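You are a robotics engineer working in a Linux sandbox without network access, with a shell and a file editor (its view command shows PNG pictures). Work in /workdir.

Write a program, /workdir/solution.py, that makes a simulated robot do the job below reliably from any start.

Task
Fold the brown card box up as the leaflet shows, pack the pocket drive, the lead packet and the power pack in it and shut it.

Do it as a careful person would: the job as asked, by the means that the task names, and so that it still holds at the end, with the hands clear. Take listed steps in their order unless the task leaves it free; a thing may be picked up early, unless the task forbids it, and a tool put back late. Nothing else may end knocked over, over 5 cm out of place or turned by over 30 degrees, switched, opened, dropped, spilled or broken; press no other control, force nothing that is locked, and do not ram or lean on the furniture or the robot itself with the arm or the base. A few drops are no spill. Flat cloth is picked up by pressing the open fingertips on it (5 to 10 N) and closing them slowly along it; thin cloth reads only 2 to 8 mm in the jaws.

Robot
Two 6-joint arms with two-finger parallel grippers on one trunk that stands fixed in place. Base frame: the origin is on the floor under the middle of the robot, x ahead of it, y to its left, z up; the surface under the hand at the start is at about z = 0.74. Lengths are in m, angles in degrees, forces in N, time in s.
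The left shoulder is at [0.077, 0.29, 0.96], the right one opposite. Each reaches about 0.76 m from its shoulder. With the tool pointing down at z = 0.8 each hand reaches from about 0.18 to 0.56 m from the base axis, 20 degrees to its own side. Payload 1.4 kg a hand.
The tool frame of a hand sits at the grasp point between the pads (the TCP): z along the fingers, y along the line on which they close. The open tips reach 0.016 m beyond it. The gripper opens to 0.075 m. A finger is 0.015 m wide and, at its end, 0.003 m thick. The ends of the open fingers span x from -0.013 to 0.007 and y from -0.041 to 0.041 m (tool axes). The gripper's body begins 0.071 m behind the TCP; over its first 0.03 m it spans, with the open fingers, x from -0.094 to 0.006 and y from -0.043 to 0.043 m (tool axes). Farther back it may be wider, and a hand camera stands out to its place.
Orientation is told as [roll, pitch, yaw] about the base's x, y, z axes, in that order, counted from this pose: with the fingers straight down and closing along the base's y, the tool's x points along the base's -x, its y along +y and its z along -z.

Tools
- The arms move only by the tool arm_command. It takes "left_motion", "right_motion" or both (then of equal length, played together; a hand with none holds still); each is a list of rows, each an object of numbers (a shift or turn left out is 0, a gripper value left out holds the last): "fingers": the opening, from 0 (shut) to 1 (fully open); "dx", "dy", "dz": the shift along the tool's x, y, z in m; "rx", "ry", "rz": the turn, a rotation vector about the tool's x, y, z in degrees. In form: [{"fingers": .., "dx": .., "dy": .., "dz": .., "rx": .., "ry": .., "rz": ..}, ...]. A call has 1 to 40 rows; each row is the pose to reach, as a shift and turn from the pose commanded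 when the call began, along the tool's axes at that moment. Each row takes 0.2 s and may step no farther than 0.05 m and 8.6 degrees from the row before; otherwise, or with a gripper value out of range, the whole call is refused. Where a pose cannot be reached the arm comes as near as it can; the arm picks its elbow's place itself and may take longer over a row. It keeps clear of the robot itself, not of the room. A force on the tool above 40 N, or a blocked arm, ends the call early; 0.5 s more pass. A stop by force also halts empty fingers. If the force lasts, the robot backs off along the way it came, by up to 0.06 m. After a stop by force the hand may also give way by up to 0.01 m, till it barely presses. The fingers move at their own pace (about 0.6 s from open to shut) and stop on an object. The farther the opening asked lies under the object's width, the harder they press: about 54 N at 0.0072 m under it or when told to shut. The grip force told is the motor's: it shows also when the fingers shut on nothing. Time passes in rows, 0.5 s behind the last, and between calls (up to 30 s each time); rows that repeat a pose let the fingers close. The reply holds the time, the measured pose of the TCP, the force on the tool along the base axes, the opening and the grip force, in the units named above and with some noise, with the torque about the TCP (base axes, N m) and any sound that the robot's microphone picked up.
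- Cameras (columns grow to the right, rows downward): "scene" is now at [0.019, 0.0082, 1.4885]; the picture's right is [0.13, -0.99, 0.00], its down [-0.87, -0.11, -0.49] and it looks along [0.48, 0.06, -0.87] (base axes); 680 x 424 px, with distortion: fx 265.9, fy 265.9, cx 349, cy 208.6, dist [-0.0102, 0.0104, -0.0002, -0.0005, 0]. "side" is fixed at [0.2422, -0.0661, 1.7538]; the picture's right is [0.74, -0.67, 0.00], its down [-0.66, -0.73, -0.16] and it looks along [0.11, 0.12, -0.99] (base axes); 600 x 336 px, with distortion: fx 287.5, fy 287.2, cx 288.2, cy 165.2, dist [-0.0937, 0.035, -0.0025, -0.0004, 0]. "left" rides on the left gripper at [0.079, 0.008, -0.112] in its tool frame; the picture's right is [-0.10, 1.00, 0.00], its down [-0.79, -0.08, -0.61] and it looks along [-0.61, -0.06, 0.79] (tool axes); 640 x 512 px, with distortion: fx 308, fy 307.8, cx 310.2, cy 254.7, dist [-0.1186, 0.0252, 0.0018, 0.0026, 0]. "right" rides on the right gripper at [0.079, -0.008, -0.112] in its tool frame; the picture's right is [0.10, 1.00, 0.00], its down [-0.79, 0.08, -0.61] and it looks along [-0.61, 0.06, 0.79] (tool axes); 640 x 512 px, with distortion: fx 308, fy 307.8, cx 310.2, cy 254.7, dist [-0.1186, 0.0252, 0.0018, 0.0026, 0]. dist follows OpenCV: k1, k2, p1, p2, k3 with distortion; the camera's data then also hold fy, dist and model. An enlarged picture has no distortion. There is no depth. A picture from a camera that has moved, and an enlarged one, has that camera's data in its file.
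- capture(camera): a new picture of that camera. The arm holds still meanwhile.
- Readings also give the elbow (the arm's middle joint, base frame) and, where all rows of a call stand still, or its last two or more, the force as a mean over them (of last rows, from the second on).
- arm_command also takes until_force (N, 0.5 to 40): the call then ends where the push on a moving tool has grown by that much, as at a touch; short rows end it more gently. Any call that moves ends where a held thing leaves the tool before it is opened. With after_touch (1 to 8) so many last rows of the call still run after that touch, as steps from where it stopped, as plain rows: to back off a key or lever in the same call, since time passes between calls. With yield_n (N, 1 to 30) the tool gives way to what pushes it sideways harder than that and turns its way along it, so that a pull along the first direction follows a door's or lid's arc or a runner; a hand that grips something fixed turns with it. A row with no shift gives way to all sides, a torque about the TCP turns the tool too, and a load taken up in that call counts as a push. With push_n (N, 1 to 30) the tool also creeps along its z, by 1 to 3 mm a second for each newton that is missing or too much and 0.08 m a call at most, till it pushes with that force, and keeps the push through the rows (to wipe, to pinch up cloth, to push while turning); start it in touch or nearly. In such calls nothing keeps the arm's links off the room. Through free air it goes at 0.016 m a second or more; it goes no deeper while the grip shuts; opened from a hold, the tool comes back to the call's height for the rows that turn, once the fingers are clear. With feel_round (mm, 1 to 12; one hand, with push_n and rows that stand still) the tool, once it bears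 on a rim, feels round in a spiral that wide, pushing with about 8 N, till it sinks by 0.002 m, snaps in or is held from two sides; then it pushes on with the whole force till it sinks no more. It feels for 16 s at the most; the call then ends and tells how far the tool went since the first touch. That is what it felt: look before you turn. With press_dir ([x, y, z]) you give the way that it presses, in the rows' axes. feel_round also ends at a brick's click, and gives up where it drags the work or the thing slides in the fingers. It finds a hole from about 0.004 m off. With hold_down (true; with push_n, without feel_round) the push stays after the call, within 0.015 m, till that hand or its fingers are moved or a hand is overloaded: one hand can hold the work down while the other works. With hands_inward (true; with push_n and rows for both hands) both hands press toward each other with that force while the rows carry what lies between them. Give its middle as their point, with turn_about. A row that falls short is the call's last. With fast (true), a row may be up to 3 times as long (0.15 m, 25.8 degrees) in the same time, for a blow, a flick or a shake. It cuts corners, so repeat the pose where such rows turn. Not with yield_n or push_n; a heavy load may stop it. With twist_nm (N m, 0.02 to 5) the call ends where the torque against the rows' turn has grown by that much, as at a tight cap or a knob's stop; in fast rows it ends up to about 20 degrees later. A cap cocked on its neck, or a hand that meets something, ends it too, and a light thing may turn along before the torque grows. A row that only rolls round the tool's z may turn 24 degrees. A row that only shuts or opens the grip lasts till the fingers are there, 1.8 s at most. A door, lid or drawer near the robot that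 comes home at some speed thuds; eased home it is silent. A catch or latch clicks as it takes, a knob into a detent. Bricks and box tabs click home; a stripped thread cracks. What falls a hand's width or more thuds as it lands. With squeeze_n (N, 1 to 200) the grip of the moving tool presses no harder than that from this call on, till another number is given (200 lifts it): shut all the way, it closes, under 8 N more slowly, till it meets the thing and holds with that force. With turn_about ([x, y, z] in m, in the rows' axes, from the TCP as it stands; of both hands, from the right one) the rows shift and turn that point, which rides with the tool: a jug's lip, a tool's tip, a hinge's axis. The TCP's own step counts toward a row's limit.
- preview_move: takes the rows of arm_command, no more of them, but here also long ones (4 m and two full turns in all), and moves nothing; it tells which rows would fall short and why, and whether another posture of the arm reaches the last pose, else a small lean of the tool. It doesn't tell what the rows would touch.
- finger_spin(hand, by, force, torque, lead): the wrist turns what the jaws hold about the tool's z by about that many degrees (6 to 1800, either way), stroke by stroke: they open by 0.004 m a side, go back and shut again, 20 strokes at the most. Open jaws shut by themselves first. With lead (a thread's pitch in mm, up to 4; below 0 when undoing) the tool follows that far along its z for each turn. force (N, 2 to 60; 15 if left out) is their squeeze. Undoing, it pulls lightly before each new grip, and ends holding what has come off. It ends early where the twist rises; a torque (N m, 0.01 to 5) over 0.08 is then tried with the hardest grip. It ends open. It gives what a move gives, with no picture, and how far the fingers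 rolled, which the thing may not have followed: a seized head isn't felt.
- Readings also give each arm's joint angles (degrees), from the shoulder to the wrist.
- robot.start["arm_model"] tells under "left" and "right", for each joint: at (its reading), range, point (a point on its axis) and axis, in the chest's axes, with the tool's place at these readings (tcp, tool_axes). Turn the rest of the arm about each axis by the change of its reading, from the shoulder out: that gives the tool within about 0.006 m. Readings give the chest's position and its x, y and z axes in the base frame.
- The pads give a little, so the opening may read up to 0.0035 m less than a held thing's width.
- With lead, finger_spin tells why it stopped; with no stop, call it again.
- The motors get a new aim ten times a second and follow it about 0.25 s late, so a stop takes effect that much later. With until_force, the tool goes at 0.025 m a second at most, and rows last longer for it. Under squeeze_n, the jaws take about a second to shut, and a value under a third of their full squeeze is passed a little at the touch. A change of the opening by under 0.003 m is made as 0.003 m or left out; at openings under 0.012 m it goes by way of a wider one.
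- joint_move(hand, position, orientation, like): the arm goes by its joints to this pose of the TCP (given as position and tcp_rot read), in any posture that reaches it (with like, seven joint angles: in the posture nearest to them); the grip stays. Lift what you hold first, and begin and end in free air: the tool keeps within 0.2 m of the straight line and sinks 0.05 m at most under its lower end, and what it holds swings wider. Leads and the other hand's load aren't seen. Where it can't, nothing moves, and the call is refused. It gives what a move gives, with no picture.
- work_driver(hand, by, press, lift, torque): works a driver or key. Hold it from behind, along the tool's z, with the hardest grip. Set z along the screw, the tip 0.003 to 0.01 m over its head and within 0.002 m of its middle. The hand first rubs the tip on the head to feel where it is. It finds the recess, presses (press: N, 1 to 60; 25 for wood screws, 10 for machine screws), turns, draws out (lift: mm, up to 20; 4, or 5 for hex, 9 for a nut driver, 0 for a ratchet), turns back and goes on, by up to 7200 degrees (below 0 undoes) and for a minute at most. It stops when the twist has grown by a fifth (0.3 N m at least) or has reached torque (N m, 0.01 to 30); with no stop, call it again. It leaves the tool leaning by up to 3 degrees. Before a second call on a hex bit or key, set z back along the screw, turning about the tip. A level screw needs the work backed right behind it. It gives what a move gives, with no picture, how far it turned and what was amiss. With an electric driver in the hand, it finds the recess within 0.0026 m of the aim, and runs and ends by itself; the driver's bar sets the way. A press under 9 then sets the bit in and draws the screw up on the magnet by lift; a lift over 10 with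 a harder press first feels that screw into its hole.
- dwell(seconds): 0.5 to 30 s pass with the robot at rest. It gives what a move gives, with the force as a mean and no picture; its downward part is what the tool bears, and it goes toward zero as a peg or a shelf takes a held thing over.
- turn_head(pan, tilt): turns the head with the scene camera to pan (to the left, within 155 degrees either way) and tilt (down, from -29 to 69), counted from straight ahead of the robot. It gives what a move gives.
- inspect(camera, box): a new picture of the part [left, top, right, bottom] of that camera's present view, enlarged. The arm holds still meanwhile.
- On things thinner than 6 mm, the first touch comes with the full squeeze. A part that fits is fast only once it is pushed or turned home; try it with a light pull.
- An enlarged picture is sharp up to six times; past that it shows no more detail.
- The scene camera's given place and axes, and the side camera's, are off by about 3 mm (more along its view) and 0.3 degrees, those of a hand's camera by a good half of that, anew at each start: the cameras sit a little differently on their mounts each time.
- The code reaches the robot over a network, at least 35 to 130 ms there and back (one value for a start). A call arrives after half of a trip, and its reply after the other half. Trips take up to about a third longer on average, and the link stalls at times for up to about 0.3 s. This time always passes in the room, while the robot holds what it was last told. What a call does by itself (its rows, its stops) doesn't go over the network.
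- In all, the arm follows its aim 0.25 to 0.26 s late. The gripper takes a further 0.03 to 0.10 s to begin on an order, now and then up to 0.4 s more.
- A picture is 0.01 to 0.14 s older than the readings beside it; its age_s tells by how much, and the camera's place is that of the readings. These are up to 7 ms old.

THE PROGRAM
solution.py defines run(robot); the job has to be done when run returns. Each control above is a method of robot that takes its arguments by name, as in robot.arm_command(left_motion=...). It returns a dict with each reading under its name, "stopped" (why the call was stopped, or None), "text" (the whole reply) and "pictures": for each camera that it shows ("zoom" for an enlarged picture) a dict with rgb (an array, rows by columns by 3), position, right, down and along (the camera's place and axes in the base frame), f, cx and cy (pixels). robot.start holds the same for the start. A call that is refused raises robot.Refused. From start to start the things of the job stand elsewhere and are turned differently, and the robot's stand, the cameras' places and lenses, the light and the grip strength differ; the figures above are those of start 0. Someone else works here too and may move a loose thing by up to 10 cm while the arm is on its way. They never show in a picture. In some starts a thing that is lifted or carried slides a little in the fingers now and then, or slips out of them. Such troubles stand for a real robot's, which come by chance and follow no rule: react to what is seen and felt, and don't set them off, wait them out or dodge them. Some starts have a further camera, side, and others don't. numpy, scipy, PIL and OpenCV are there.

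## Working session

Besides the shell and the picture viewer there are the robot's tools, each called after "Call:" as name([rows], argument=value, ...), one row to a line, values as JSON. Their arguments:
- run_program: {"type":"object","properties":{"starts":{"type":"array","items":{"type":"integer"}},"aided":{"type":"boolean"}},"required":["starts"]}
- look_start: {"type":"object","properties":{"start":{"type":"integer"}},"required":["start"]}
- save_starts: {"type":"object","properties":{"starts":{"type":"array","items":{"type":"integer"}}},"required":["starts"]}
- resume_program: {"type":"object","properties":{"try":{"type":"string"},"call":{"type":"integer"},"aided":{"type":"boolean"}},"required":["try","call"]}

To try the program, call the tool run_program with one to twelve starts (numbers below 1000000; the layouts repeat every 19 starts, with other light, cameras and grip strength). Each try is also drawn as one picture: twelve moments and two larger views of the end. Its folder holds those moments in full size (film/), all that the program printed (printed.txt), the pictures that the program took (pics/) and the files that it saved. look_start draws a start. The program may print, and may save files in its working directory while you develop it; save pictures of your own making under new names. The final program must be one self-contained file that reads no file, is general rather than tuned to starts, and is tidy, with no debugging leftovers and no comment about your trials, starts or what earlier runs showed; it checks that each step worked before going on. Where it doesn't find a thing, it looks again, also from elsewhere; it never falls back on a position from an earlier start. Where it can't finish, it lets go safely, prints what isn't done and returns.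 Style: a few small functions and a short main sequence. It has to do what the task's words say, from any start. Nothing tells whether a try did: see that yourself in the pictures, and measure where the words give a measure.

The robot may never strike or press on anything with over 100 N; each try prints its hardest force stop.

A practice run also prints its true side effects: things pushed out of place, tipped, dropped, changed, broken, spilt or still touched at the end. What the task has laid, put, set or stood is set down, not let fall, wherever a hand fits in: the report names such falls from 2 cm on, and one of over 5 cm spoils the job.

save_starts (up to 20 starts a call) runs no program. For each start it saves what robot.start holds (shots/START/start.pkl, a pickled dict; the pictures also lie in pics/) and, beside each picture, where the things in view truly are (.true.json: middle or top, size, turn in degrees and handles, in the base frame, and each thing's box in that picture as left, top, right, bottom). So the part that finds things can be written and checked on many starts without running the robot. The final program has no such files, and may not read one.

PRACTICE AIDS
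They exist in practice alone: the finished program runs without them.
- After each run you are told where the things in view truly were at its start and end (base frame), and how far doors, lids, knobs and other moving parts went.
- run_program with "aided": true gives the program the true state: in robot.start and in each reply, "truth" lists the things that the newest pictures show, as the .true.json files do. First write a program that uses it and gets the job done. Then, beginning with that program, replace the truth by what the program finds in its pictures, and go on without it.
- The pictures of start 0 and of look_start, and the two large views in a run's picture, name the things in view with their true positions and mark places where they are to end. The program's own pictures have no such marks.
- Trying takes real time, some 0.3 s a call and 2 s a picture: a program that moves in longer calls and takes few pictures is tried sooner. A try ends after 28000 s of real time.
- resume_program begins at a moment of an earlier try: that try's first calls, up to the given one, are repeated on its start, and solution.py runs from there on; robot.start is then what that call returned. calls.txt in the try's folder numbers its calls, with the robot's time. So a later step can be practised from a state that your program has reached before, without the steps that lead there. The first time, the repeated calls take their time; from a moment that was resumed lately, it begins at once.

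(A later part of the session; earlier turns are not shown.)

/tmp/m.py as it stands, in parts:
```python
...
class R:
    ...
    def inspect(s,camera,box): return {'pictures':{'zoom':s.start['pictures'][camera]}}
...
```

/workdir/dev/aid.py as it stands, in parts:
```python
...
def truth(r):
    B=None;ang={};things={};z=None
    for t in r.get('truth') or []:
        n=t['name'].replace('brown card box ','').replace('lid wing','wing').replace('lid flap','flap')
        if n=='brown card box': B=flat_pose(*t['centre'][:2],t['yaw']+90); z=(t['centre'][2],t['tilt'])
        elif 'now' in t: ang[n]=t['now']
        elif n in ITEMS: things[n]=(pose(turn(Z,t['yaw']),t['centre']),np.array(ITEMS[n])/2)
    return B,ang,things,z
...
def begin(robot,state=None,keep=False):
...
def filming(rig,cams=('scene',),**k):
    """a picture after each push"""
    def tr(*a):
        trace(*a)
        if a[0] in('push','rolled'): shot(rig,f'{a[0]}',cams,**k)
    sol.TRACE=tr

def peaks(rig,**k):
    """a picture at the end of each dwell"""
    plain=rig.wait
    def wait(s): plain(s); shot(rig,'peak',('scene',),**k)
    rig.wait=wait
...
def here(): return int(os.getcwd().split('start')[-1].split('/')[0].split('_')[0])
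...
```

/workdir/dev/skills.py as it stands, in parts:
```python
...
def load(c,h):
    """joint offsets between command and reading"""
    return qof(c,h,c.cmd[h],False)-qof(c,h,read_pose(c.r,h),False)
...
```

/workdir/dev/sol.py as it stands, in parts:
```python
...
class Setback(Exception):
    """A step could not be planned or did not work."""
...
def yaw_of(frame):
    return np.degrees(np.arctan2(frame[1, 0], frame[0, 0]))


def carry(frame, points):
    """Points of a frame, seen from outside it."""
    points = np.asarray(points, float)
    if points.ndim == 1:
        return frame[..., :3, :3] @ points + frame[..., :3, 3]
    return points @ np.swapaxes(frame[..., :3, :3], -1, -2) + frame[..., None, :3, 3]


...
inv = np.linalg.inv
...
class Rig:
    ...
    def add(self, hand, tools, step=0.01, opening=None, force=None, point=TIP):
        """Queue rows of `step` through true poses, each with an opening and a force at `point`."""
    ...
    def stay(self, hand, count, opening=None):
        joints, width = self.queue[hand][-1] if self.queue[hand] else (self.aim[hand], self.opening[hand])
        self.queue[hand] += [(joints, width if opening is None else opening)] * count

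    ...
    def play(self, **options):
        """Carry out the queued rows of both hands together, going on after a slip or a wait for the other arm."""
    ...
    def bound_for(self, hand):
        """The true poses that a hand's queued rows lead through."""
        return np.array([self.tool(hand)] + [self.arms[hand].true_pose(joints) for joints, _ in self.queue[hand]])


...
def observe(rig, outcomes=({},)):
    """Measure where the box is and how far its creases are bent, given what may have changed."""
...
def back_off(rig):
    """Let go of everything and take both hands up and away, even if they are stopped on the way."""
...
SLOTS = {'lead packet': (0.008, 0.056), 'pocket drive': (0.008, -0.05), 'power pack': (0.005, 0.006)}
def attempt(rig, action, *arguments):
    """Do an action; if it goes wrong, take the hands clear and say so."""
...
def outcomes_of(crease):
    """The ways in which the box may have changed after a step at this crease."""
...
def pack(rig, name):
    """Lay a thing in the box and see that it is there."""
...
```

```bash
cd /workdir && python3 - <<'E'
import glob,re,collections
c=collections.Counter()
for f in sorted(glob.glob('runs/07[4-9]_*/log.txt')):
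    step=''
    for l in open(f):
        if ' STEP ' in l: step=' '.join(l.split()[2:-2])
        if l.startswith('stop') or l.startswith('Setback'):
            k=re.sub(r'[\d.]+','#',l[:110]).split(';')[0].strip()
            print(f[5:16],step,'|',l[:120].strip())
E
```

```text
074_start47 right wing fold_on_lid | Setback: the right wing does not stay folded
074_start48 lead packet pack | Setback: the lead packet has moved
074_start50 inner wall roll_front | stop right row 1 (row 1: the arm can't take that pose from this posture; short by 0.0 m and 4.0 degrees) [array([333.5,
074_start50 inner wall roll_front | Setback: a hand was stopped: row 1 (row 1: the arm can't take that pose from this posture; short by 0.0 m and 4.0 degree
074_start50 left wing fold_on_lid | stop stopped in row 6 (left hand): the force on the tool passed its limit at 42 N (the readings are from after the stop)
074_start50 left wing fold_on_lid | Setback: a hand was stopped: stopped in row 6 (left hand): the force on the tool passed its limit at 42 N (the readings
074_start51  | Setback: the pocket drive has moved
074_start51 inner wall roll_front | stop stopped in row 1 (right hand): the held thing left the tool; the commanded pose is now the measured one [] [] [[0.0
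074_start52 left wing fold_on_lid | stop stopped in row 6 (left hand): the force on the tool passed its limit at 40 N (the readings are from after the stop)
074_start52 left wing fold_on_lid | Setback: a hand was stopped: stopped in row 6 (left hand): the force on the tool passed its limit at 40 N (the readings
074_start52 pocket drive pack | Setback: the pocket drive has moved
074_start53  | Setback: the lead packet has moved
074_start53 inner wall roll_front | stop stopped in row 5 (right hand): the held thing left the tool; the commanded pose is now the measured one [] [] [[-1.
074_start54 power pack pack | Setback: the power pack has moved
074_start54 power pack pack | Setback: no hand has a clear way to the power pack
074_start54 power pack pack | Setback: no hand has a clear way to the power pack
074_start54 power pack pack | Setback: no hand has a clear way to the power pack
074_start54 power pack pack | Setback: no hand has a clear way to the power pack
074_start54 power pack pack | Setback: the power pack is not in the box
074_start55 inner wall roll_front | stop stopped in row 5 (right hand): the held thing left the tool; the commanded pose is now the measured one [] [] [[0.0
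074_start55 left wing fold_on_lid | stop stopped in row 7 (left hand): the force on the tool passed its limit at 40 N (the readings are from after the stop)
074_start55 left wing fold_on_lid | Setback: a hand was stopped: stopped in row 7 (left hand): the force on the tool passed its limit at 40 N (the readings
074_start56 inner wall roll_front | stop stopped in row 2 (right hand): the held thing left the tool; the commanded pose is now the measured one [] [] [[-0.
074_start56 inner wall roll_front | stop stopped in row 5 (right hand): the held thing left the tool; the commanded pose is now the measured one [] [] [[-0.
074_start56 left wing fold_on_lid | stop stopped in row 21 (left hand): the force on the tool passed its limit at 40 N (the readings are from after the stop
074_start56 left wing fold_on_lid | Setback: a hand was stopped: stopped in row 21 (left hand): the force on the tool passed its limit at 40 N (the readings
074_start56 back wall crease_back | stop stopped in row 9 (left hand): the force on the tool passed its limit at 44 N (the readings are from after the stop)
074_start56 back wall crease_back | Setback: a hand was stopped: stopped in row 9 (left hand): the force on the tool passed its limit at 44 N (the readings
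074_start56 right wing fold_on_lid | Setback: the right wing does not stay folded
075_start50  | stop stopped in row 2 (left hand): the force on the tool passed its limit at 42 N (the readings are from after the stop)
075_start50  | Setback: a hand was stopped: stopped in row 2 (left hand): the force on the tool passed its limit at 42 N (the readings
079_start60  | Setback: the power pack has moved
079_start61 left back ear pry_ear | stop left row 3 (row 3: the arm would meet the other arm; short by 0.006 m and 0.0 degrees) [array([515.3,  37.6, 783.6]
079_start61 left back ear pry_ear | stop left row 1 (row 1: the arm would meet the other arm; short by 0.009 m and 2.0 degrees) [array([515.3,  37.6, 783.6]
079_start61 left back ear pry_ear | stop left row 2 (row 2: the arm would meet the other arm; short by 0.006 m and 1.0 degrees) [array([515.3,  37.6, 783.6]
079_start61 left back ear pry_ear | stop left row 2 (row 2: the arm would meet the other arm; short by 0.004 m and 1.0 degrees) [array([515.3,  37.6, 783.6]
079_start61 left back ear pry_ear | Setback: a hand was stopped: row 2 (row 2: the arm would meet the other arm; short by 0.004 m and 1.0 degrees)
079_start61 left back ear pry_ear | stop left row 6 (row 6: the arm would meet the other arm; short by 0.015 m and 0.0 degrees) [array([496.4,  29.3, 784.2]
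079_start61 left back ear pry_ear | stop left row 2 (row 2: the arm would meet the other arm; short by 0.007 m and 1.0 degrees) [array([500. ,  33.9, 788.7]
079_start61 left back ear pry_ear | stop left row 2 (row 2: the arm would meet the other arm; short by 0.005 m and 1.0 degrees) [array([502.9,  33.6, 791.2]
079_start61 left back ear pry_ear | stop left row 4 (row 4: the arm would meet the other arm; short by 0.005 m and 1.0 degrees) [array([503.9,  36. , 788.9]
079_start61 lid shut_lid | stop stopped in row 4 (left hand): the held thing left the tool; the commanded pose is now the measured one [] [] [[-0.7
079_start62 lead packet pack | Setback: the lead packet has moved
079_start62 pocket drive pack | stop stopped in row 12 (right hand): the held thing left the tool; the commanded pose is now the measured one [] [] [[-0
079_start62 pocket drive pack | Setback: the pocket drive is not in the fingers
079_start62 lid shut_lid | stop stopped in row 4 (left hand): the held thing left the tool; the commanded pose is now the measured one [] [] [[-1.2
079_start63 inner wall roll_front | stop stopped in row 1 (right hand): the held thing left the tool; the commanded pose is now the measured one [] [] [[0.2
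079_start64  | stop stopped in row 11 (left hand): the held thing left the tool; the commanded pose is now the measured one [] [] [[1.8
079_start64  | Setback: the power pack is not in the fingers
079_start66 inner wall roll_front | stop stopped in row 2 (right hand): the held thing left the tool; the commanded pose is now the measured one [] [] [[0.9
079_start67 inner wall roll_front | stop stopped in row 1 (right hand): the held thing left the tool; the commanded pose is now the measured one [] [] [[0.6
079_start67 inner wall roll_front | stop stopped in row 5 (right hand): the held thing left the tool; the commanded pose is now the measured one [] [] [[-0.
079_start67 inner wall roll_front | stop stopped in row 1 (right hand): the held thing left the tool; the commanded pose is now the measured one [] [] [[-0.
079_start67 back wall crease_back | stop stopped in row 7 (right hand): the held thing left the tool; the commanded pose is now the measured one [] [] [[-1.
079_start67 back wall crease_back | stop stopped in row 23 (right hand): the force on the tool passed its limit at 55 N (the readings are from after the sto
079_start67 back wall crease_back | Setback: a hand was stopped: stopped in row 23 (right hand): the force on the tool passed its limit at 55 N (the reading
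079_start67 power pack pack | stop stopped in row 3 (left hand): the held thing left the tool; the commanded pose is now the measured one [] [] [[-1.5
079_start67 power pack pack | Setback: the power pack is not in the fingers
079_start68  | stop stopped in row 5 (right hand): the held thing left the tool; the commanded pose is now the measured one [] [] [[-1.
079_start68  | Setback: the pocket drive is not in the fingers
```

```bash
cd /workdir && cat > solution.py <<'E'
import os; os.environ['OMP_NUM_THREADS']='1'
import sys,contextlib; sys.path.insert(0,'/workdir/dev')
from aid import *
import aid
@logged
def run(robot):
    rig=begin(robot,'/workdir/runs/079_start67/state_218.pkl',keep=True)
    aid.VERBOSE=True
    filming(rig,centre=(0,-0.03,0.03),half=0.14); peaks(rig,centre=(0,-0.03,0.03),half=0.14)
    attempt(rig,crease_back,'back wall',52); observe(rig,outcomes_of('back wall'))
E
cp runs/079_start67/calls.txt /tmp/c67.txt; sed -n 210,219p /tmp/c67.txt
```

```text
210 529.6 s arm_command
211 529.7 s inspect
212 529.8 s inspect
213 530.0 s inspect
214 539.4 s arm_command
215 546.4 s arm_command
216 546.5 s inspect
217 546.7 s inspect
218 546.8 s inspect
219 557.5 s arm_command
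```

Call:
resume_program(try="079_start67", call=218, aided=true)

```text
start 67: the program ran to its end; ended at 583 s after 17 calls; force stops 1, the hardest at 58 N; side effects: none; picture: runs/080_start67/film.png
truly, at the start (base frame, m): brown card box middle [0.404, -0.036, 0.741], turned -99.0 degrees; pocket drive middle [0.446, -0.271, 0.748], turned 13.0 degrees; brown card box inside top [0.406, -0.036, 0.743], turned -99.0 degrees; lead packet middle [0.593, -0.271, 0.751], turned 115.0 degrees; power pack middle [0.457, 0.172, 0.753], turned 177.0 degrees; brown card box inner wall middle [0.261, -0.013, 0.741], turned to 0.0 degrees (shut 90.0, open 0.0); brown card box wall top middle [0.285, -0.017, 0.741], turned to -0.0 degrees (shut 90.0, open 0.0); brown card box front wall middle [0.31, -0.021, 0.741], turned to -0.0 degrees (shut 90.0, open 0.0); brown card box left front ear middle [0.326, 0.096, 0.741], turned to -0.0 degrees (shut 90.0, open 0.0); brown card box left side middle [0.423, 0.081, 0.741], turned to 0.0 degrees (shut 90.0, open 0.0); brown card box right front ear middle [0.289, -0.137, 0.741], turned to -0.0 degrees (shut 90.0, open 0.0); brown card box right side middle [0.386, -0.152, 0.741], turned to 0.0 degrees (shut 90.0, open 0.0); blue usb plug middle [0.3, 0.278, 0.744], turned -90.0 degrees; brown card box left back ear middle [0.517, 0.066, 0.741], turned to 0.0 degrees (shut 90.0, open 0.0); brown card box back wall middle [0.499, -0.051, 0.741], turned to -0.0 degrees (shut 90.0, open 0.0); red usb plug middle [0.3, 0.32, 0.744], turned -90.0 degrees
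truly, at the end (base frame, m): brown card box middle [0.289, -0.083, 0.741], turned -69.0 degrees; pocket drive middle [0.451, -0.295, 0.748], turned 0.0 degrees; brown card box inside top [0.291, -0.082, 0.743], turned -69.0 degrees; lead packet middle [0.574, -0.295, 0.751], turned 180.0 degrees; power pack middle [0.298, 0.197, 0.753], turned -180.0 degrees; blue usb plug middle [0.3, 0.278, 0.744], turned -90.0 degrees; brown card box right side middle [0.324, -0.173, 0.763], turned to 90.0 degrees (shut 90.0, open 0.0); red usb plug middle [0.3, 0.32, 0.744], turned -90.0 degrees; brown card box right front ear middle [0.248, -0.173, 0.763], turned to 89.5 degrees (shut 90.0, open 0.0); brown card box wall top middle [0.223, -0.108, 0.785], turned to 88.5 degrees (shut 90.0, open 0.0); brown card box right back ear middle [0.383, -0.124, 0.763], turned to 85.3 degrees (shut 90.0, open 0.0); usb hub middle [0.373, 0.45, 0.764], turned -90.0 degrees; brown card box inner wall middle [0.226, -0.107, 0.764], turned to 90.5 degrees (shut 90.0, open 0.0); brown card box front wall middle [0.22, -0.11, 0.763], turned to 89.3 degrees (shut 90.0, open 0.0); blue usb lead middle [0.455, 0.265, 0.743]; red usb lead middle [0.455, 0.307, 0.743]
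truly, parts that move: brown card box inner wall turns from 90 (shut) to 0 (open) degrees: 0 at the start, 0 to 110.2 on the way, 90.5 at the end; brown card box wall top turns from 90 (shut) to 0 (open) degrees: -0 at the start, -0 to 88.6 on the way, 88.5 at the end; brown card box front wall turns from 90 (shut) to 0 (open) degrees: -0 at the start, -0 to 90.6 on the way, 89.3 at the end; brown card box left front ear turns from 90 (shut) to 0 (open) degrees: -0 at the start, -0 to 154.8 on the way, 89.5 at the end; brown card box left side turns from 90 (shut) to 0 (open) degrees: 0 at the start, -6.1 to 92.3 on the way, 89 at the end; brown card box right front ear turns from 90 (shut) to 0 (open) degrees: -0 at the start, -17.9 to 136.1 on the way, 89.5 at the end; brown card box right side turns from 90 (shut) to 0 (open) degrees: 0 at the start, 0 to 142.4 on the way, 90 at the end; brown card box left back ear turns from 90 (shut) to 0 (open) degrees: 0 at the start, 0 to 162.1 on the way, 90.4 at the end
```

```bash
cd /workdir; cat runs/080_start67/log.txt | cut -c1-250; ls runs/080_start67/*.png
```

```text
  plan r rs 37 up -14,0 cam -99,0 tip -9,-97,34 | up 28,26 cam -90,-28 tip 93,0,4
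stop stopped in row 7 (right hand): the held thing left the tool; the commanded pose is now the measured one [] [] [[-1.4, 0.4, 1.5], [-0.4, -0.1, 0.4]]
   push 2 [-8.4 -0.2 -1.1] [2. 0. 2.] 0.00
222 push: TRUE fw=89 iw=90 lbe=90 ls=89 rbe=85 rfe=90 rs=90 wt=88 box [-1.9 -3.6] -0
   push 5 [-10.2  -0.1   0.4] [2.3 0.  0.7] 0.00
224 push: TRUE iw=90 lbe=90 ls=89 rbe=85 rfe=90 rs=90 wt=88 box [-1.9 -3.6] -0
   push 5 [-3.2 -0.7  0.3] [0.7 0.1 0.6] 0.00
226 push: TRUE iw=90 lbe=90 ls=89 rbe=85 rfe=90 rs=90 wt=88 box [-1.9 -3.6] -0
228 peak: TRUE iw=90 lbe=90 ls=89 rbe=85 rfe=90 rs=90 wt=88 box [-1.9 -3.6] -0
stop stopped in row 23 (right hand): the force on the tool passed its limit at 58 N (the readings are from after the stop); the commanded pose is now the measured one [] [] [[-0.3, 0.0, -0.3], [2.6, 1.4, 4.0]]
Setback: a hand was stopped: stopped in row 23 (right hand): the force on the tool passed its limit at 58 N (the readings are from after the stop); the commanded pose is now the measured one
235 SEEN 0.90 fw=90 iw=92 lbe=91 lfe=90 ls=90 rbe=84 rfe=90 rs=90 wt=87 at [290.  -79.2] 21.2
runs/080_start67/film.png
runs/080_start67/shot_222_push_scene.png
runs/080_start67/shot_224_push_scene.png
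runs/080_start67/shot_226_push_scene.png
runs/080_start67/shot_228_peak_scene.png
```

```bash
cd /workdir && grep -h -A12 "plan [lr] \(rs\|lbe\) .*|" runs/0[5-7]*/log.txt | grep "push [0-9]" | awk '{print $NF}' | sort -n | uniq -c | head -40; cat dev/ed.py
```

```text
      5 0.00
def edit(p,*pairs):
    p='/workdir/dev/src/'+p; s=open(p).read()
    for old,new in pairs:
        if isinstance(old,tuple):
            a=s.index(old[0]); b=s.index(old[1],a) if old[1] else len(s); s=s[:a]+new+s[b:]
        else:
            assert s.count(old)==1,(p,old,s.count(old)); s=s.replace(old,new)
    open(p,'w').write(s)
```

```bash
cd /workdir && for s in 62 67; do echo == $s; grep -A60 "STEP lead packet pack 0" runs/079_start$s/log.txt | cut -c1-150 | sed 's/fw=.*at/at/' ; done; grep -l "not in the fingers" runs/0[6-7]*/log.txt runs/0[6-7]*/printed.txt
```

```text
== 62
305 STEP lead packet pack 0 t=828
  plan r lp 17 up -26,0 cam -97,0 tip 9,56,9 | False
  look lp 0.50 [-2.  0.] 0
  look lp 0.00 [15. 22.] -6
Setback: the lead packet has moved
315 SEEN 0.77 bw=37 flap=60 at [385.2 -45.7] 48.2
  thing lead packet True 0.52 [ 575.  -208.6] 168
316 STEP lead packet pack 1 t=845
  plan r lp 22 up -34,0 cam -94,0 tip 10,56,9 | False
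  look lp 0.55 [-1.2  0.8] -0
  look lp 0.32 [0.8 1.2] -0
grip lead packet 42.0 41.0
  look lp 0.06 [6.5 1.8] -0
330 SEEN 0.75 bw=37 flap=60 at [384.7 -46.3] 48.2
338 SEEN 0.78 bw=38 flap=60 at [384.8 -45.6] 48.3
  thing lead packet True 0.50 [355.2   2.9] -134
  thing pocket drive True 0.26 [ 452.  -284.6] 178
340 STEP pocket drive pack 0 t=882
  plan r pd 13 up -17,0 cam -98,0 tip 8,-50,9 | False
  look pd 0.26 [-0.1  2. ] 2
  look pd 0.24 [3. 1.] 0
grip pocket drive 54.0 53.6
stop stopped in row 12 (right hand): the held thing left the tool; the commanded pose is now the measured one [] [] [[-0.2, -0.1, -0.4], [-2.8, -0.2, 
Setback: the pocket drive is not in the fingers
357 SEEN 0.79 bw=38 flap=60 at [384.7 -46.1] 48.3
  thing pocket drive True 0.21 [ 434.  -198.6] 54
358 STEP pocket drive pack 1 t=910
  plan r pd 51 up -71,0 cam -71,0 tip 13,-50,11 | False
  look pd 0.23 [-2.1 -4. ] 2
  look pd 0.23 [-3.6 -0. ] 2
grip pocket drive 54.0 53.6
  look pd 0.20 [-4.2  1.7] -2
372 SEEN 0.77 bw=38 flap=60 at [384.4 -46.7] 48.2
380 SEEN 0.79 bw=38 flap=59 at [387.  -49.1] 49.4
  thing pocket drive True 0.22 [437.  -68.1] -132
  thing power pack True 0.49 [299.  204.4] 2
382 STEP power pack pack 0 t=942
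  plan l pp 29 up 0,9 cam 0,100 tip 5,6,8 | False
  look pp 0.34 [0. 1.] -2
  look pp 0.30 [0. 0.] -0
grip power pack 60.0 59.8
  look pp 0.00 [-22.1   7.4] -22
396 SEEN 0.68 bw=37 flap=59 at [387.3 -49. ] 49.9
404 SEEN 0.79 bw=38 flap=59 at [386.9 -48.7] 49.5
  thing power pack True 0.43 [384.9 -42.3] -130
405 STEP lid shut_lid 0 t=977
  plan l lid 33 up 30,50 cam -17,87 tip 96,0,161 | up -38,-54 cam -43,82 tip -72,-86,48
stop stopped in row 4 (left hand): the held thing left the tool; the commanded pose is now the measured one [] [] [[-1.2, -0.8, 1.4], [-1.1, 0.4, 1.1]
426 SEEN 0.89 bw=88 flap=95 at [386.9 -49.7] 49.7
  plan r fw 0 up 0,0 cam -100,0 tip -45,0,45 | False
431 SEEN 0.70 bw=88 flap=94 at [386.5 -49.7] 49.7
== 67
300 STEP lead packet pack 0 t=806
  plan r lp 17 up -26,0 cam -97,0 tip 9,56,9 | False
  look lp 0.51 [-2.  1.] 0
  look lp 0.48 [1. 1.] 0
grip lead packet 42.0 41.3
  look lp 0.06 [0. 0.] -0
314 SEEN 0.78 bw=38 flap=63 at [386.3 -46.6] 47.5
322 SEEN 0.84 bw=39 flap=62 at [385.7 -46.9] 47.7
  thing lead packet True 0.47 [353.4  -2.9] -128
  thing pocket drive True 0.22 [ 450.  -289.8] 178
324 STEP pocket drive pack 0 t=842
  plan r pd 13 up -17,0 cam -98,0 tip 8,-50,9 | False
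  look pd 0.26 [-0.  1.] 2
  look pd 0.25 [-1.  0.] 2
grip pocket drive 54.0 53.8
  look pd 0.21 [2.2 0.6] -2
338 SEEN 0.73 bw=38 flap=63 at [386.5 -47.3] 47.9
346 SEEN 0.84 bw=39 flap=62 at [385.6 -46.6] 47.7
  thing pocket drive True 0.17 [431.9 -71.9] 48
  thing power pack True 0.25 [298.  199.2] -178
348 STEP power pack pack 0 t=875
  plan l pp 27 up 0,9 cam 0,100 tip 5,6,8 | False
  look pp 0.29 [-2.   0.1] -4
  look pp 0.27 [ 0. -1.] 2
grip power pack 60.0 59.7
stop stopped in row 3 (left hand): the held thing left the tool; the commanded pose is now the measured one [] [] [[-1.5, 0.2, 1.1], [1.3, -0.1, -0.3]
Setback: the power pack is not in the fingers
364 SEEN 0.84 bw=38 flap=62 at [385.8 -46.8] 47.8
  thing power pack True 0.25 [301.  197.2] -178
365 STEP power pack pack 1 t=898
  plan l pp 27 up 0,9 cam 0,100 tip 5,6,8 | False
  look pp 0.29 [-1. -1.] 0
  look pp 0.28 [0. 0.] 0
grip power pack 60.0 59.7
  look pp 0.00 [-0.7 -0.7] 0
379 SEEN 0.73 bw=36 flap=60 at [386.1 -47.2] 48.0
387 SEEN 0.82 bw=40 flap=62 at [385.5 -47.4] 47.8
  thing power pack True 0.34 [385.9 -38.5] -134
388 STEP lid shut_lid 0 t=932
  plan l lid 33 up 30,50 cam -17,87 tip 96,0,161 | up -37,-55 cam -46,81 tip -72,-86,48
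408 SEEN 0.91 bw=86 flap=94 at [385.4 -47.3] 47.7
  plan r fw 0 up 0,0 cam -100,0 tip -45,0,45 | False
413 SEEN 0.82 bw=87 flap=93 at [385.6 -47.1] 47.8
runs/064_start20/log.txt
runs/064_start21/log.txt
runs/068_start41/log.txt
runs/068_start42/log.txt
runs/079_start62/log.txt
runs/079_start64/log.txt
runs/079_start67/log.txt
runs/079_start68/log.txt
runs/064_start20/printed.txt
runs/064_start21/printed.txt
runs/068_start41/printed.txt
runs/068_start42/printed.txt
runs/078_start57/printed.txt
runs/079_start62/printed.txt
runs/079_start64/printed.txt
runs/079_start67/printed.txt
runs/079_start68/printed.txt
```

```bash
cd /workdir && grep "STEP lead packet pack 0" runs/079_start6*/log.txt
cat > dev/stub_slip.py <<'E'
import os; os.environ['OMP_NUM_THREADS']='1'
import sys,contextlib,json; sys.path.insert(0,'/workdir/dev')
from aid import *
import aid,sol,re
def things_true(rig,tag):
    r=rig.robot.inspect(camera='scene',box=[230,110,490,272]); rig.n+=1
    cv2.imwrite(f'shot_{rig.n:03d}_{tag}.png',r['pictures']['zoom']['rgb'][:,:,::-1])
    B=truth(r)[0]
    for t in r.get('truth') or []:
        if t['name']==tag: print('   TRUE',tag,carry(inv(rig.place),t['centre'])*1e3,'yaw',round(t['yaw']-yaw_of(rig.place)),'tilt',t.get('tilt'))
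@logged
def run(robot):
    todo=json.load(open('/workdir/dev/mode')); offs=todo.pop(0); json.dump(todo,open('/workdir/dev/mode','w'))
    S=here(); n=int(re.search(r'(\d+) STEP lead packet pack 0',open(f'/workdir/runs/079_start{S}/log.txt').read())[1])
    rig=begin(robot,f'/workdir/runs/079_start{S}/state_{n}.pkl',keep=True); print('offsets',offs)
    plain=sol.carry_over; offs=dict(zip(SLOTS,offs))
    def slipping(rig,hand,name,width,path,into_box):
        off=offs.pop(name,None)
        if off is None: return plain(rig,hand,name,width,path,into_box)
        rig.add(hand,path[2],0.02); rig.add(hand,path[3:5],0.02)
        rel=inv(path[1])@rig.things[name][0]
        P=np.array([carry(inv(rig.place)@t@rel,(0,0,0)) for t in rig.bound_for(hand)[1:]])
        fine=np.array([np.interp(np.arange(0,len(P)-1,0.05),np.arange(len(P)),c) for c in P.T]).T
        out=np.maximum(np.abs(fine[:,1])-0.0967,-0.0705-fine[:,0])*1e3
        k=np.argmax(out<=off) if (out<=off).any() else len(out)-1; i,f=int(k*0.05),k*0.05%1
        q=rig.queue[hand]; rig.queue[hand]=q[:i+1]+[(q[i][0]*(1-f)+q[i+1][0]*f,q[i][1])]
        rig.stay(hand,1); rig.stay(hand,3,min(width+0.02,0.075)); rig.play(); print('SLIP',name,off,fine[k]*1e3)
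        rig.stay(hand,4,0); rig.play()
        back_off(rig); things_true(rig,name)
        raise Setback('emulated slip')
    sol.carry_over=slipping
    def rest(rig):
        for name in SLOTS:
            pack(rig,name); things_true(rig,name)
    print('RESULT',attempt(rig,rest))
E
cp dev/stub_slip.py solution.py; echo '[[10,-10,0],[-10,10,-40],[0,0,15],[-25,-25,-15],[22,22,-100]]' > dev/mode
```

```text
runs/079_start60/log.txt:306 STEP lead packet pack 0 t=817
runs/079_start61/log.txt:290 STEP lead packet pack 0 t=806
runs/079_start62/log.txt:305 STEP lead packet pack 0 t=828
runs/079_start63/log.txt:296 STEP lead packet pack 0 t=790
runs/079_start64/log.txt:304 STEP lead packet pack 0 t=811
runs/079_start65/log.txt:299 STEP lead packet pack 0 t=828
runs/079_start66/log.txt:293 STEP lead packet pack 0 t=800
runs/079_start67/log.txt:300 STEP lead packet pack 0 t=806
runs/079_start68/log.txt:303 STEP lead packet pack 0 t=807
runs/079_start69/log.txt:301 STEP lead packet pack 0 t=841
```

Call:
resume_program(try="079_start66", call=293, aided=true)

```text
start 66: the program ran to its end; ended at 919 s after 54 calls; force stops 0; side effects: lead packet was let fall 4 cm into its place; picture: runs/081_start66/film.png
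truly, at the start (base frame, m): brown card box middle [0.342, -0.055, 0.741], turned -105.0 degrees; pocket drive middle [0.334, -0.317, 0.748], turned -153.0 degrees; brown card box inside top [0.344, -0.055, 0.743], turned -105.0 degrees; lead packet middle [0.471, -0.325, 0.751], turned 11.0 degrees; power pack middle [0.466, 0.149, 0.753], turned -114.0 degrees; brown card box left front ear middle [0.279, 0.085, 0.741], turned to -0.0 degrees (shut 90.0, open 0.0); brown card box front wall middle [0.25, -0.03, 0.741], turned to -0.0 degrees (shut 90.0, open 0.0); brown card box wall top middle [0.226, -0.023, 0.741], turned to -0.0 degrees (shut 90.0, open 0.0); brown card box inner wall middle [0.202, -0.017, 0.741], turned to 0.0 degrees (shut 90.0, open 0.0); brown card box left side middle [0.374, 0.059, 0.741], turned to 0.0 degrees (shut 90.0, open 0.0); brown card box right back ear middle [0.403, -0.194, 0.741], turned to 0.0 degrees (shut 90.0, open 0.0); brown card box right side middle [0.311, -0.169, 0.741], turned to 0.0 degrees (shut 90.0, open 0.0); brown card box right lid wing middle [0.496, -0.209, 0.741], turned to 0.0 degrees (shut 90.0, open 0.0); brown card box right front ear middle [0.217, -0.143, 0.741], turned to -0.0 degrees (shut 90.0, open 0.0); blue usb plug middle [0.2, 0.228, 0.744], turned -90.0 degrees; blue usb lead middle [0.355, 0.215, 0.743]
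truly, at the end (base frame, m): brown card box middle [0.383, -0.102, 0.741], turned -42.0 degrees; pocket drive middle [0.45, -0.346, 0.748], turned -179.0 degrees; brown card box inside top [0.384, -0.101, 0.743], turned -42.0 degrees; lead packet middle [0.456, -0.197, 0.761], turned 47.0 degrees; power pack middle [0.295, 0.147, 0.753], turned 179.0 degrees; brown card box wall top middle [0.336, -0.155, 0.785], turned to 89.0 degrees (shut 90.0, open 0.0); usb hub middle [0.273, 0.4, 0.764], turned -90.0 degrees; red usb lead middle [0.355, 0.257, 0.743]; brown card box right front ear middle [0.387, -0.201, 0.763], turned to 89.5 degrees (shut 90.0, open 0.0); brown card box front wall middle [0.333, -0.157, 0.763], turned to 89.3 degrees (shut 90.0, open 0.0); blue usb lead middle [0.355, 0.215, 0.743]; brown card box inner wall middle [0.338, -0.152, 0.764], turned to 90.1 degrees (shut 90.0, open 0.0); red usb plug middle [0.2, 0.27, 0.744], turned -90.0 degrees; drive bank middle [0.412, 0.4, 0.785], turned -90.0 degrees; blue usb plug middle [0.2, 0.228, 0.744], turned -90.0 degrees; brown card box left lid wing middle [0.415, 0.073, 0.828], turned to 87.7 degrees (shut 90.0, open 0.0)
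truly, parts that move: brown card box left front ear turns from 90 (shut) to 0 (open) degrees: -0 at the start, -0 to 157.9 on the way, 89.5 at the end; brown card box front wall turns from 90 (shut) to 0 (open) degrees: -0 at the start, -0 to 90.6 on the way, 89.3 at the end; brown card box wall top turns from 90 (shut) to 0 (open) degrees: -0 at the start, -0 to 89 on the way, 89 at the end; brown card box inner wall turns from 90 (shut) to 0 (open) degrees: 0 at the start, 0 to 110.4 on the way, 90.1 at the end; brown card box left side turns from 90 (shut) to 0 (open) degrees: 0 at the start, -10.5 to 92.3 on the way, 89 at the end; brown card box right back ear turns from 90 (shut) to 0 (open) degrees: 0 at the start, -22.4 to 149.6 on the way, 85.8 at the end; brown card box right side turns from 90 (shut) to 0 (open) degrees: 0 at the start, 0 to 144.1 on the way, 90.1 at the end; brown card box right lid wing turns from 90 (shut) to 0 (open) degrees: 0 at the start, 0 to 152.6 on the way, 88.7 at the end
```

```bash
cd /workdir; cat runs/081_start66/log.txt | cut -c1-200 | sed 's/fw=.*at/at/'; ls runs/081_start66/*.png; cat dev/mode
```

```text
offsets [10, -10, 0]
  thing lead packet True 0.27 [ 570.6 -339.5] 0
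294 STEP lead packet pack 0 t=806
  plan r lp 17 up -26,0 cam -97,0 tip 9,56,9 | False
  look lp 0.47 [-2.  1.] 2
  look lp 0.46 [ 1. -1.] 0
grip lead packet 42.0 41.1
SLIP lead packet 10 [ -22.5 -106.5   68.5]
   TRUE lead packet [ -26.  -119.1   21. ] yaw -1 tilt 90
Setback: emulated slip
314 SEEN 0.81 bw=38 flap=71 at [385.4 -97.7] 47.9 TRUE lw=88
  thing lead packet True 0.00 [ 437.6 -471.5] -170
  thing lead packet True 0.10 [485.5 191.5] -104
315 STEP lead packet pack 1 t=835
  plan l lp 10 up 13,12 cam -88,47 tip 246,88,19 | False
320 SEEN 0.82 bw=37 flap=71 at [385.4 -97.5] 47.9 TRUE lw=88
  thing lead packet True 0.10 [485.5 191.5] -104
321 STEP lead packet pack 2 t=851
  plan l lp 10 up 13,12 cam -88,47 tip 246,87,19 | False
326 SEEN 0.81 bw=37 flap=71 at [385.4 -97.5] 47.8 TRUE lw=88
  thing lead packet True 0.10 [485.5 191.5] -104
327 STEP lead packet pack 3 t=866
  plan l lp 10 up 13,12 cam -88,47 tip 246,88,19 | False
332 SEEN 0.80 bw=37 flap=71 at [385.3 -97.3] 47.8 TRUE lw=88
  thing lead packet True 0.10 [485.5 191.5] -104
333 STEP lead packet pack 4 t=881
  plan l lp 10 up 13,12 cam -88,47 tip 246,88,19 | False
338 SEEN 0.80 bw=37 flap=71 at [385.4 -97.5] 47.9 TRUE lw=88
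  thing lead packet True 0.10 [485.5 191.5] -104
339 STEP lead packet pack 5 t=896
  plan l lp 10 up 13,12 cam -88,47 tip 246,87,19 | False
344 SEEN 0.80 bw=37 flap=71 at [385.5 -97.5] 47.9 TRUE lw=88
Setback: the lead packet is not in the box
RESULT False
runs/081_start66/film.png
runs/081_start66/shot_308_lead packet.png
[[-10, 10, -40], [0, 0, 15], [-25, -25, -15], [22, 22, -100]]
```

View /workdir/runs/081_start66/shot_308_lead packet.png

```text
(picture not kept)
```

```bash
cd /workdir && python3 - <<'E'
s=open('dev/stub_slip.py').read()
s=s.replace("""        for name in SLOTS:
            pack(rig,name); things_true(rig,name)
""","""        for name in SLOTS:
            if RECOVER: pack(rig,name); things_true(rig,name)
            else: attempt(rig,take_step,FOR_LID,lay_in,name); observe(rig)
""").replace("@logged","RECOVER=False\n@logged")
open('dev/stub_slip.py','w').write(s)
E
cp dev/stub_slip.py solution.py; echo '[[-10,10,-10],[0,-10,10],[-18,0,0],[18,-20,-18]]' > dev/mode
```

```text
(no output)
```

Call:
resume_program(try="079_start66", call=293, aided=true)

```text
start 66: the program ran to its end; ended at 906 s after 60 calls; force stops 0; side effects: kit power was dropped, not set down; pocket drive was let fall 3 cm into its place; lead packet was let fall 4 cm into its place; power pack was let fall 6 cm into its place; picture: runs/082_start66/film.png
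truly, at the start (base frame, m): brown card box middle [0.342, -0.055, 0.741], turned -105.0 degrees; pocket drive middle [0.334, -0.317, 0.748], turned -153.0 degrees; brown card box inside top [0.344, -0.055, 0.743], turned -105.0 degrees; lead packet middle [0.471, -0.325, 0.751], turned 11.0 degrees; power pack middle [0.466, 0.149, 0.753], turned -114.0 degrees; brown card box left front ear middle [0.279, 0.085, 0.741], turned to -0.0 degrees (shut 90.0, open 0.0); brown card box front wall middle [0.25, -0.03, 0.741], turned to -0.0 degrees (shut 90.0, open 0.0); brown card box wall top middle [0.226, -0.023, 0.741], turned to -0.0 degrees (shut 90.0, open 0.0); brown card box inner wall middle [0.202, -0.017, 0.741], turned to 0.0 degrees (shut 90.0, open 0.0); brown card box left side middle [0.374, 0.059, 0.741], turned to 0.0 degrees (shut 90.0, open 0.0); brown card box right back ear middle [0.403, -0.194, 0.741], turned to 0.0 degrees (shut 90.0, open 0.0); brown card box right side middle [0.311, -0.169, 0.741], turned to 0.0 degrees (shut 90.0, open 0.0); brown card box right lid wing middle [0.496, -0.209, 0.741], turned to 0.0 degrees (shut 90.0, open 0.0); brown card box right front ear middle [0.217, -0.143, 0.741], turned to -0.0 degrees (shut 90.0, open 0.0); blue usb plug middle [0.2, 0.228, 0.744], turned -90.0 degrees; blue usb lead middle [0.355, 0.215, 0.743]
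truly, at the end (base frame, m): brown card box middle [0.383, -0.103, 0.741], turned -42.0 degrees; pocket drive middle [0.451, -0.221, 0.767], turned -135.0 degrees; brown card box inside top [0.384, -0.101, 0.743], turned -42.0 degrees; lead packet middle [0.4, -0.137, 0.754], turned 47.0 degrees; power pack middle [0.356, -0.082, 0.756], turned -131.0 degrees; brown card box wall top middle [0.336, -0.156, 0.785], turned to 88.9 degrees (shut 90.0, open 0.0); usb hub middle [0.273, 0.4, 0.764], turned -90.0 degrees; red usb lead middle [0.355, 0.257, 0.743]; brown card box front wall middle [0.334, -0.158, 0.763], turned to 89.3 degrees (shut 90.0, open 0.0); blue usb lead middle [0.355, 0.215, 0.743]; brown card box inner wall middle [0.338, -0.153, 0.764], turned to 90.1 degrees (shut 90.0, open 0.0); red usb plug middle [0.2, 0.27, 0.744], turned -90.0 degrees; drive bank middle [0.412, 0.4, 0.785], turned -90.0 degrees; blue usb plug middle [0.2, 0.228, 0.744], turned -90.0 degrees; brown card box left lid wing middle [0.416, 0.073, 0.827], turned to 87.7 degrees (shut 90.0, open 0.0); brown card box right side middle [0.455, -0.167, 0.763], turned to 90.1 degrees (shut 90.0, open 0.0)
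truly, parts that move: brown card box left front ear turns from 90 (shut) to 0 (open) degrees: -0 at the start, -0 to 89.5 on the way, 89.5 at the end; brown card box front wall turns from 90 (shut) to 0 (open) degrees: -0 at the start, -0 to 89.3 on the way, 89.3 at the end; brown card box wall top turns from 90 (shut) to 0 (open) degrees: -0 at the start, -0 to 89 on the way, 88.9 at the end; brown card box inner wall turns from 90 (shut) to 0 (open) degrees: 0 at the start, 0 to 90.1 on the way, 90.1 at the end; brown card box left side turns from 90 (shut) to 0 (open) degrees: 0 at the start, 0 to 89 on the way, 88.9 at the end; brown card box right back ear turns from 90 (shut) to 0 (open) degrees: 0 at the start, 0 to 85.8 on the way, 85.8 at the end; brown card box right side turns from 90 (shut) to 0 (open) degrees: 0 at the start, 0 to 90.1 on the way, 90.1 at the end; brown card box right lid wing turns from 90 (shut) to 0 (open) degrees: 0 at the start, 0 to 88.7 on the way, 88.6 at the end
```

Call:
resume_program(try="079_start66", call=293, aided=true)

```text
start 66: the program ran to its end; ended at 904 s after 60 calls; force stops 0; side effects: pocket drive was let fall 4 cm into its place; picture: runs/083_start66/film.png
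truly, at the start (base frame, m): brown card box middle [0.342, -0.055, 0.741], turned -105.0 degrees; pocket drive middle [0.334, -0.317, 0.748], turned -153.0 degrees; brown card box inside top [0.344, -0.055, 0.743], turned -105.0 degrees; lead packet middle [0.471, -0.325, 0.751], turned 11.0 degrees; power pack middle [0.466, 0.149, 0.753], turned -114.0 degrees; brown card box left front ear middle [0.279, 0.085, 0.741], turned to -0.0 degrees (shut 90.0, open 0.0); brown card box front wall middle [0.25, -0.03, 0.741], turned to -0.0 degrees (shut 90.0, open 0.0); brown card box wall top middle [0.226, -0.023, 0.741], turned to -0.0 degrees (shut 90.0, open 0.0); brown card box inner wall middle [0.202, -0.017, 0.741], turned to 0.0 degrees (shut 90.0, open 0.0); brown card box left side middle [0.374, 0.059, 0.741], turned to 0.0 degrees (shut 90.0, open 0.0); brown card box right back ear middle [0.403, -0.194, 0.741], turned to 0.0 degrees (shut 90.0, open 0.0); brown card box right side middle [0.311, -0.169, 0.741], turned to 0.0 degrees (shut 90.0, open 0.0); brown card box right lid wing middle [0.496, -0.209, 0.741], turned to 0.0 degrees (shut 90.0, open 0.0); brown card box right front ear middle [0.217, -0.143, 0.741], turned to -0.0 degrees (shut 90.0, open 0.0); blue usb plug middle [0.2, 0.228, 0.744], turned -90.0 degrees; blue usb lead middle [0.355, 0.215, 0.743]
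truly, at the end (base frame, m): 
truly, parts that move: brown card box left front ear turns from 90 (shut) to 0 (open) degrees: -0 at the start, -0 to 89.5 on the way, 89.5 at the end; brown card box front wall turns from 90 (shut) to 0 (open) degrees: -0 at the start, -0 to 89.3 on the way, 89.3 at the end; brown card box wall top turns from 90 (shut) to 0 (open) degrees: -0 at the start, -0 to 89 on the way, 89 at the end; brown card box inner wall turns from 90 (shut) to 0 (open) degrees: 0 at the start, 0 to 90.1 on the way, 90.1 at the end; brown card box left side turns from 90 (shut) to 0 (open) degrees: 0 at the start, 0 to 89 on the way, 89 at the end; brown card box right back ear turns from 90 (shut) to 0 (open) degrees: 0 at the start, 0 to 85.8 on the way, 85.8 at the end; brown card box right side turns from 90 (shut) to 0 (open) degrees: 0 at the start, 0 to 90.1 on the way, 90.1 at the end; brown card box right lid wing turns from 90 (shut) to 0 (open) degrees: 0 at the start, 0 to 88.7 on the way, 88.6 at the end
```

Call:
resume_program(try="079_start66", call=293, aided=true)

```text
start 66: the program ran to its end; ended at 909 s after 62 calls; force stops 0; side effects: lead packet was let fall 4 cm into its place; picture: runs/084_start66/film.png
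truly, at the start (base frame, m): brown card box middle [0.342, -0.055, 0.741], turned -105.0 degrees; pocket drive middle [0.334, -0.317, 0.748], turned -153.0 degrees; brown card box inside top [0.344, -0.055, 0.743], turned -105.0 degrees; lead packet middle [0.471, -0.325, 0.751], turned 11.0 degrees; power pack middle [0.466, 0.149, 0.753], turned -114.0 degrees; brown card box left front ear middle [0.279, 0.085, 0.741], turned to -0.0 degrees (shut 90.0, open 0.0); brown card box front wall middle [0.25, -0.03, 0.741], turned to -0.0 degrees (shut 90.0, open 0.0); brown card box wall top middle [0.226, -0.023, 0.741], turned to -0.0 degrees (shut 90.0, open 0.0); brown card box inner wall middle [0.202, -0.017, 0.741], turned to 0.0 degrees (shut 90.0, open 0.0); brown card box left side middle [0.374, 0.059, 0.741], turned to 0.0 degrees (shut 90.0, open 0.0); brown card box right back ear middle [0.403, -0.194, 0.741], turned to 0.0 degrees (shut 90.0, open 0.0); brown card box right side middle [0.311, -0.169, 0.741], turned to 0.0 degrees (shut 90.0, open 0.0); brown card box right lid wing middle [0.496, -0.209, 0.741], turned to 0.0 degrees (shut 90.0, open 0.0); brown card box right front ear middle [0.217, -0.143, 0.741], turned to -0.0 degrees (shut 90.0, open 0.0); blue usb plug middle [0.2, 0.228, 0.744], turned -90.0 degrees; blue usb lead middle [0.355, 0.215, 0.743]
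truly, at the end (base frame, m): brown card box middle [0.383, -0.102, 0.741], turned -42.0 degrees; pocket drive middle [0.449, -0.346, 0.748], turned -177.0 degrees; brown card box inside top [0.384, -0.101, 0.743], turned -42.0 degrees; lead packet middle [0.395, -0.133, 0.754], turned 49.0 degrees; power pack middle [0.247, 0.02, 0.761], turned -130.0 degrees; brown card box wall top middle [0.336, -0.155, 0.785], turned to 88.9 degrees (shut 90.0, open 0.0); usb hub middle [0.273, 0.4, 0.764], turned -90.0 degrees; red usb lead middle [0.355, 0.257, 0.743]; brown card box front wall middle [0.333, -0.157, 0.763], turned to 89.3 degrees (shut 90.0, open 0.0); blue usb lead middle [0.355, 0.215, 0.743]; brown card box inner wall middle [0.338, -0.152, 0.764], turned to 90.1 degrees (shut 90.0, open 0.0); red usb plug middle [0.2, 0.27, 0.744], turned -90.0 degrees; drive bank middle [0.412, 0.4, 0.785], turned -90.0 degrees; blue usb plug middle [0.2, 0.228, 0.744], turned -90.0 degrees; brown card box left lid wing middle [0.415, 0.073, 0.828], turned to 87.7 degrees (shut 90.0, open 0.0); brown card box right side middle [0.455, -0.166, 0.763], turned to 90.1 degrees (shut 90.0, open 0.0)
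truly, parts that move: brown card box left front ear turns from 90 (shut) to 0 (open) degrees: -0 at the start, -0 to 89.5 on the way, 89.5 at the end; brown card box front wall turns from 90 (shut) to 0 (open) degrees: -0 at the start, -0 to 89.3 on the way, 89.3 at the end; brown card box wall top turns from 90 (shut) to 0 (open) degrees: -0 at the start, -0 to 89 on the way, 88.9 at the end; brown card box inner wall turns from 90 (shut) to 0 (open) degrees: 0 at the start, 0 to 90.1 on the way, 90.1 at the end; brown card box left side turns from 90 (shut) to 0 (open) degrees: 0 at the start, 0 to 89 on the way, 89 at the end; brown card box right back ear turns from 90 (shut) to 0 (open) degrees: 0 at the start, 0 to 85.8 on the way, 85.8 at the end; brown card box right side turns from 90 (shut) to 0 (open) degrees: 0 at the start, 0 to 90.1 on the way, 90.1 at the end; brown card box right lid wing turns from 90 (shut) to 0 (open) degrees: 0 at the start, 0 to 88.7 on the way, 88.7 at the end
```

```bash
cd /workdir; for r in 082 083 084; do grep -h "SLIP\|TRUE [lp][eo]\|Setback: [^e]" runs/${r}_start66/log.txt | cut -c1-150; done; python3 - <<'E'
import cv2,glob,numpy as np
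ims=[cv2.imread(f) for r in('082','083','084') for f in sorted(glob.glob(f'/workdir/runs/{r}_start66/shot_*.png'))]
ims=[i[60:,100:560] for i in ims]
while len(ims)%3: ims.append(0*ims[0])
cv2.imwrite('/tmp/a.png',np.vstack([np.hstack(ims[k:k+3]) for k in range(0,len(ims),3)]))
E
```

```text
SLIP lead packet -10 [-15.  -86.6  68.8]
   TRUE lead packet [-19.1 -37.3  14. ] yaw -1 tilt 180
SLIP pocket drive 10 [ -38.2 -106.6   66.5]
   TRUE pocket drive [ -47.3 -130.9   27. ] yaw -183 tilt 90
SLIP power pack -10 [-0.7 86.4 77.4]
   TRUE power pack [-7.7 32.5 16. ] yaw -179 tilt 180
SLIP lead packet 0 [-18.5 -96.1  68.6]
   TRUE lead packet [-23.4 -96.6  56. ] yaw 0 tilt 1
SLIP pocket drive -10 [-20.  -86.5  66.8]
   TRUE pocket drive [-17.9 -66.8  23. ] yaw -178 tilt 151
SLIP power pack 10 [ -0.8 106.6  76.1]
SLIP lead packet -18 [-12.2 -77.8  68.9]
   TRUE lead packet [-19.5 -30.9  14. ] yaw 1 tilt 180
SLIP pocket drive 0 [-28.4 -96.1  66.7]
   TRUE pocket drive [-141.6 -213.5    8. ] yaw -225 tilt 0
SLIP power pack 0 [-0.7 96.  76.9]
   TRUE power pack [ -5.8 181.3  21. ] yaw -178 tilt 90
```

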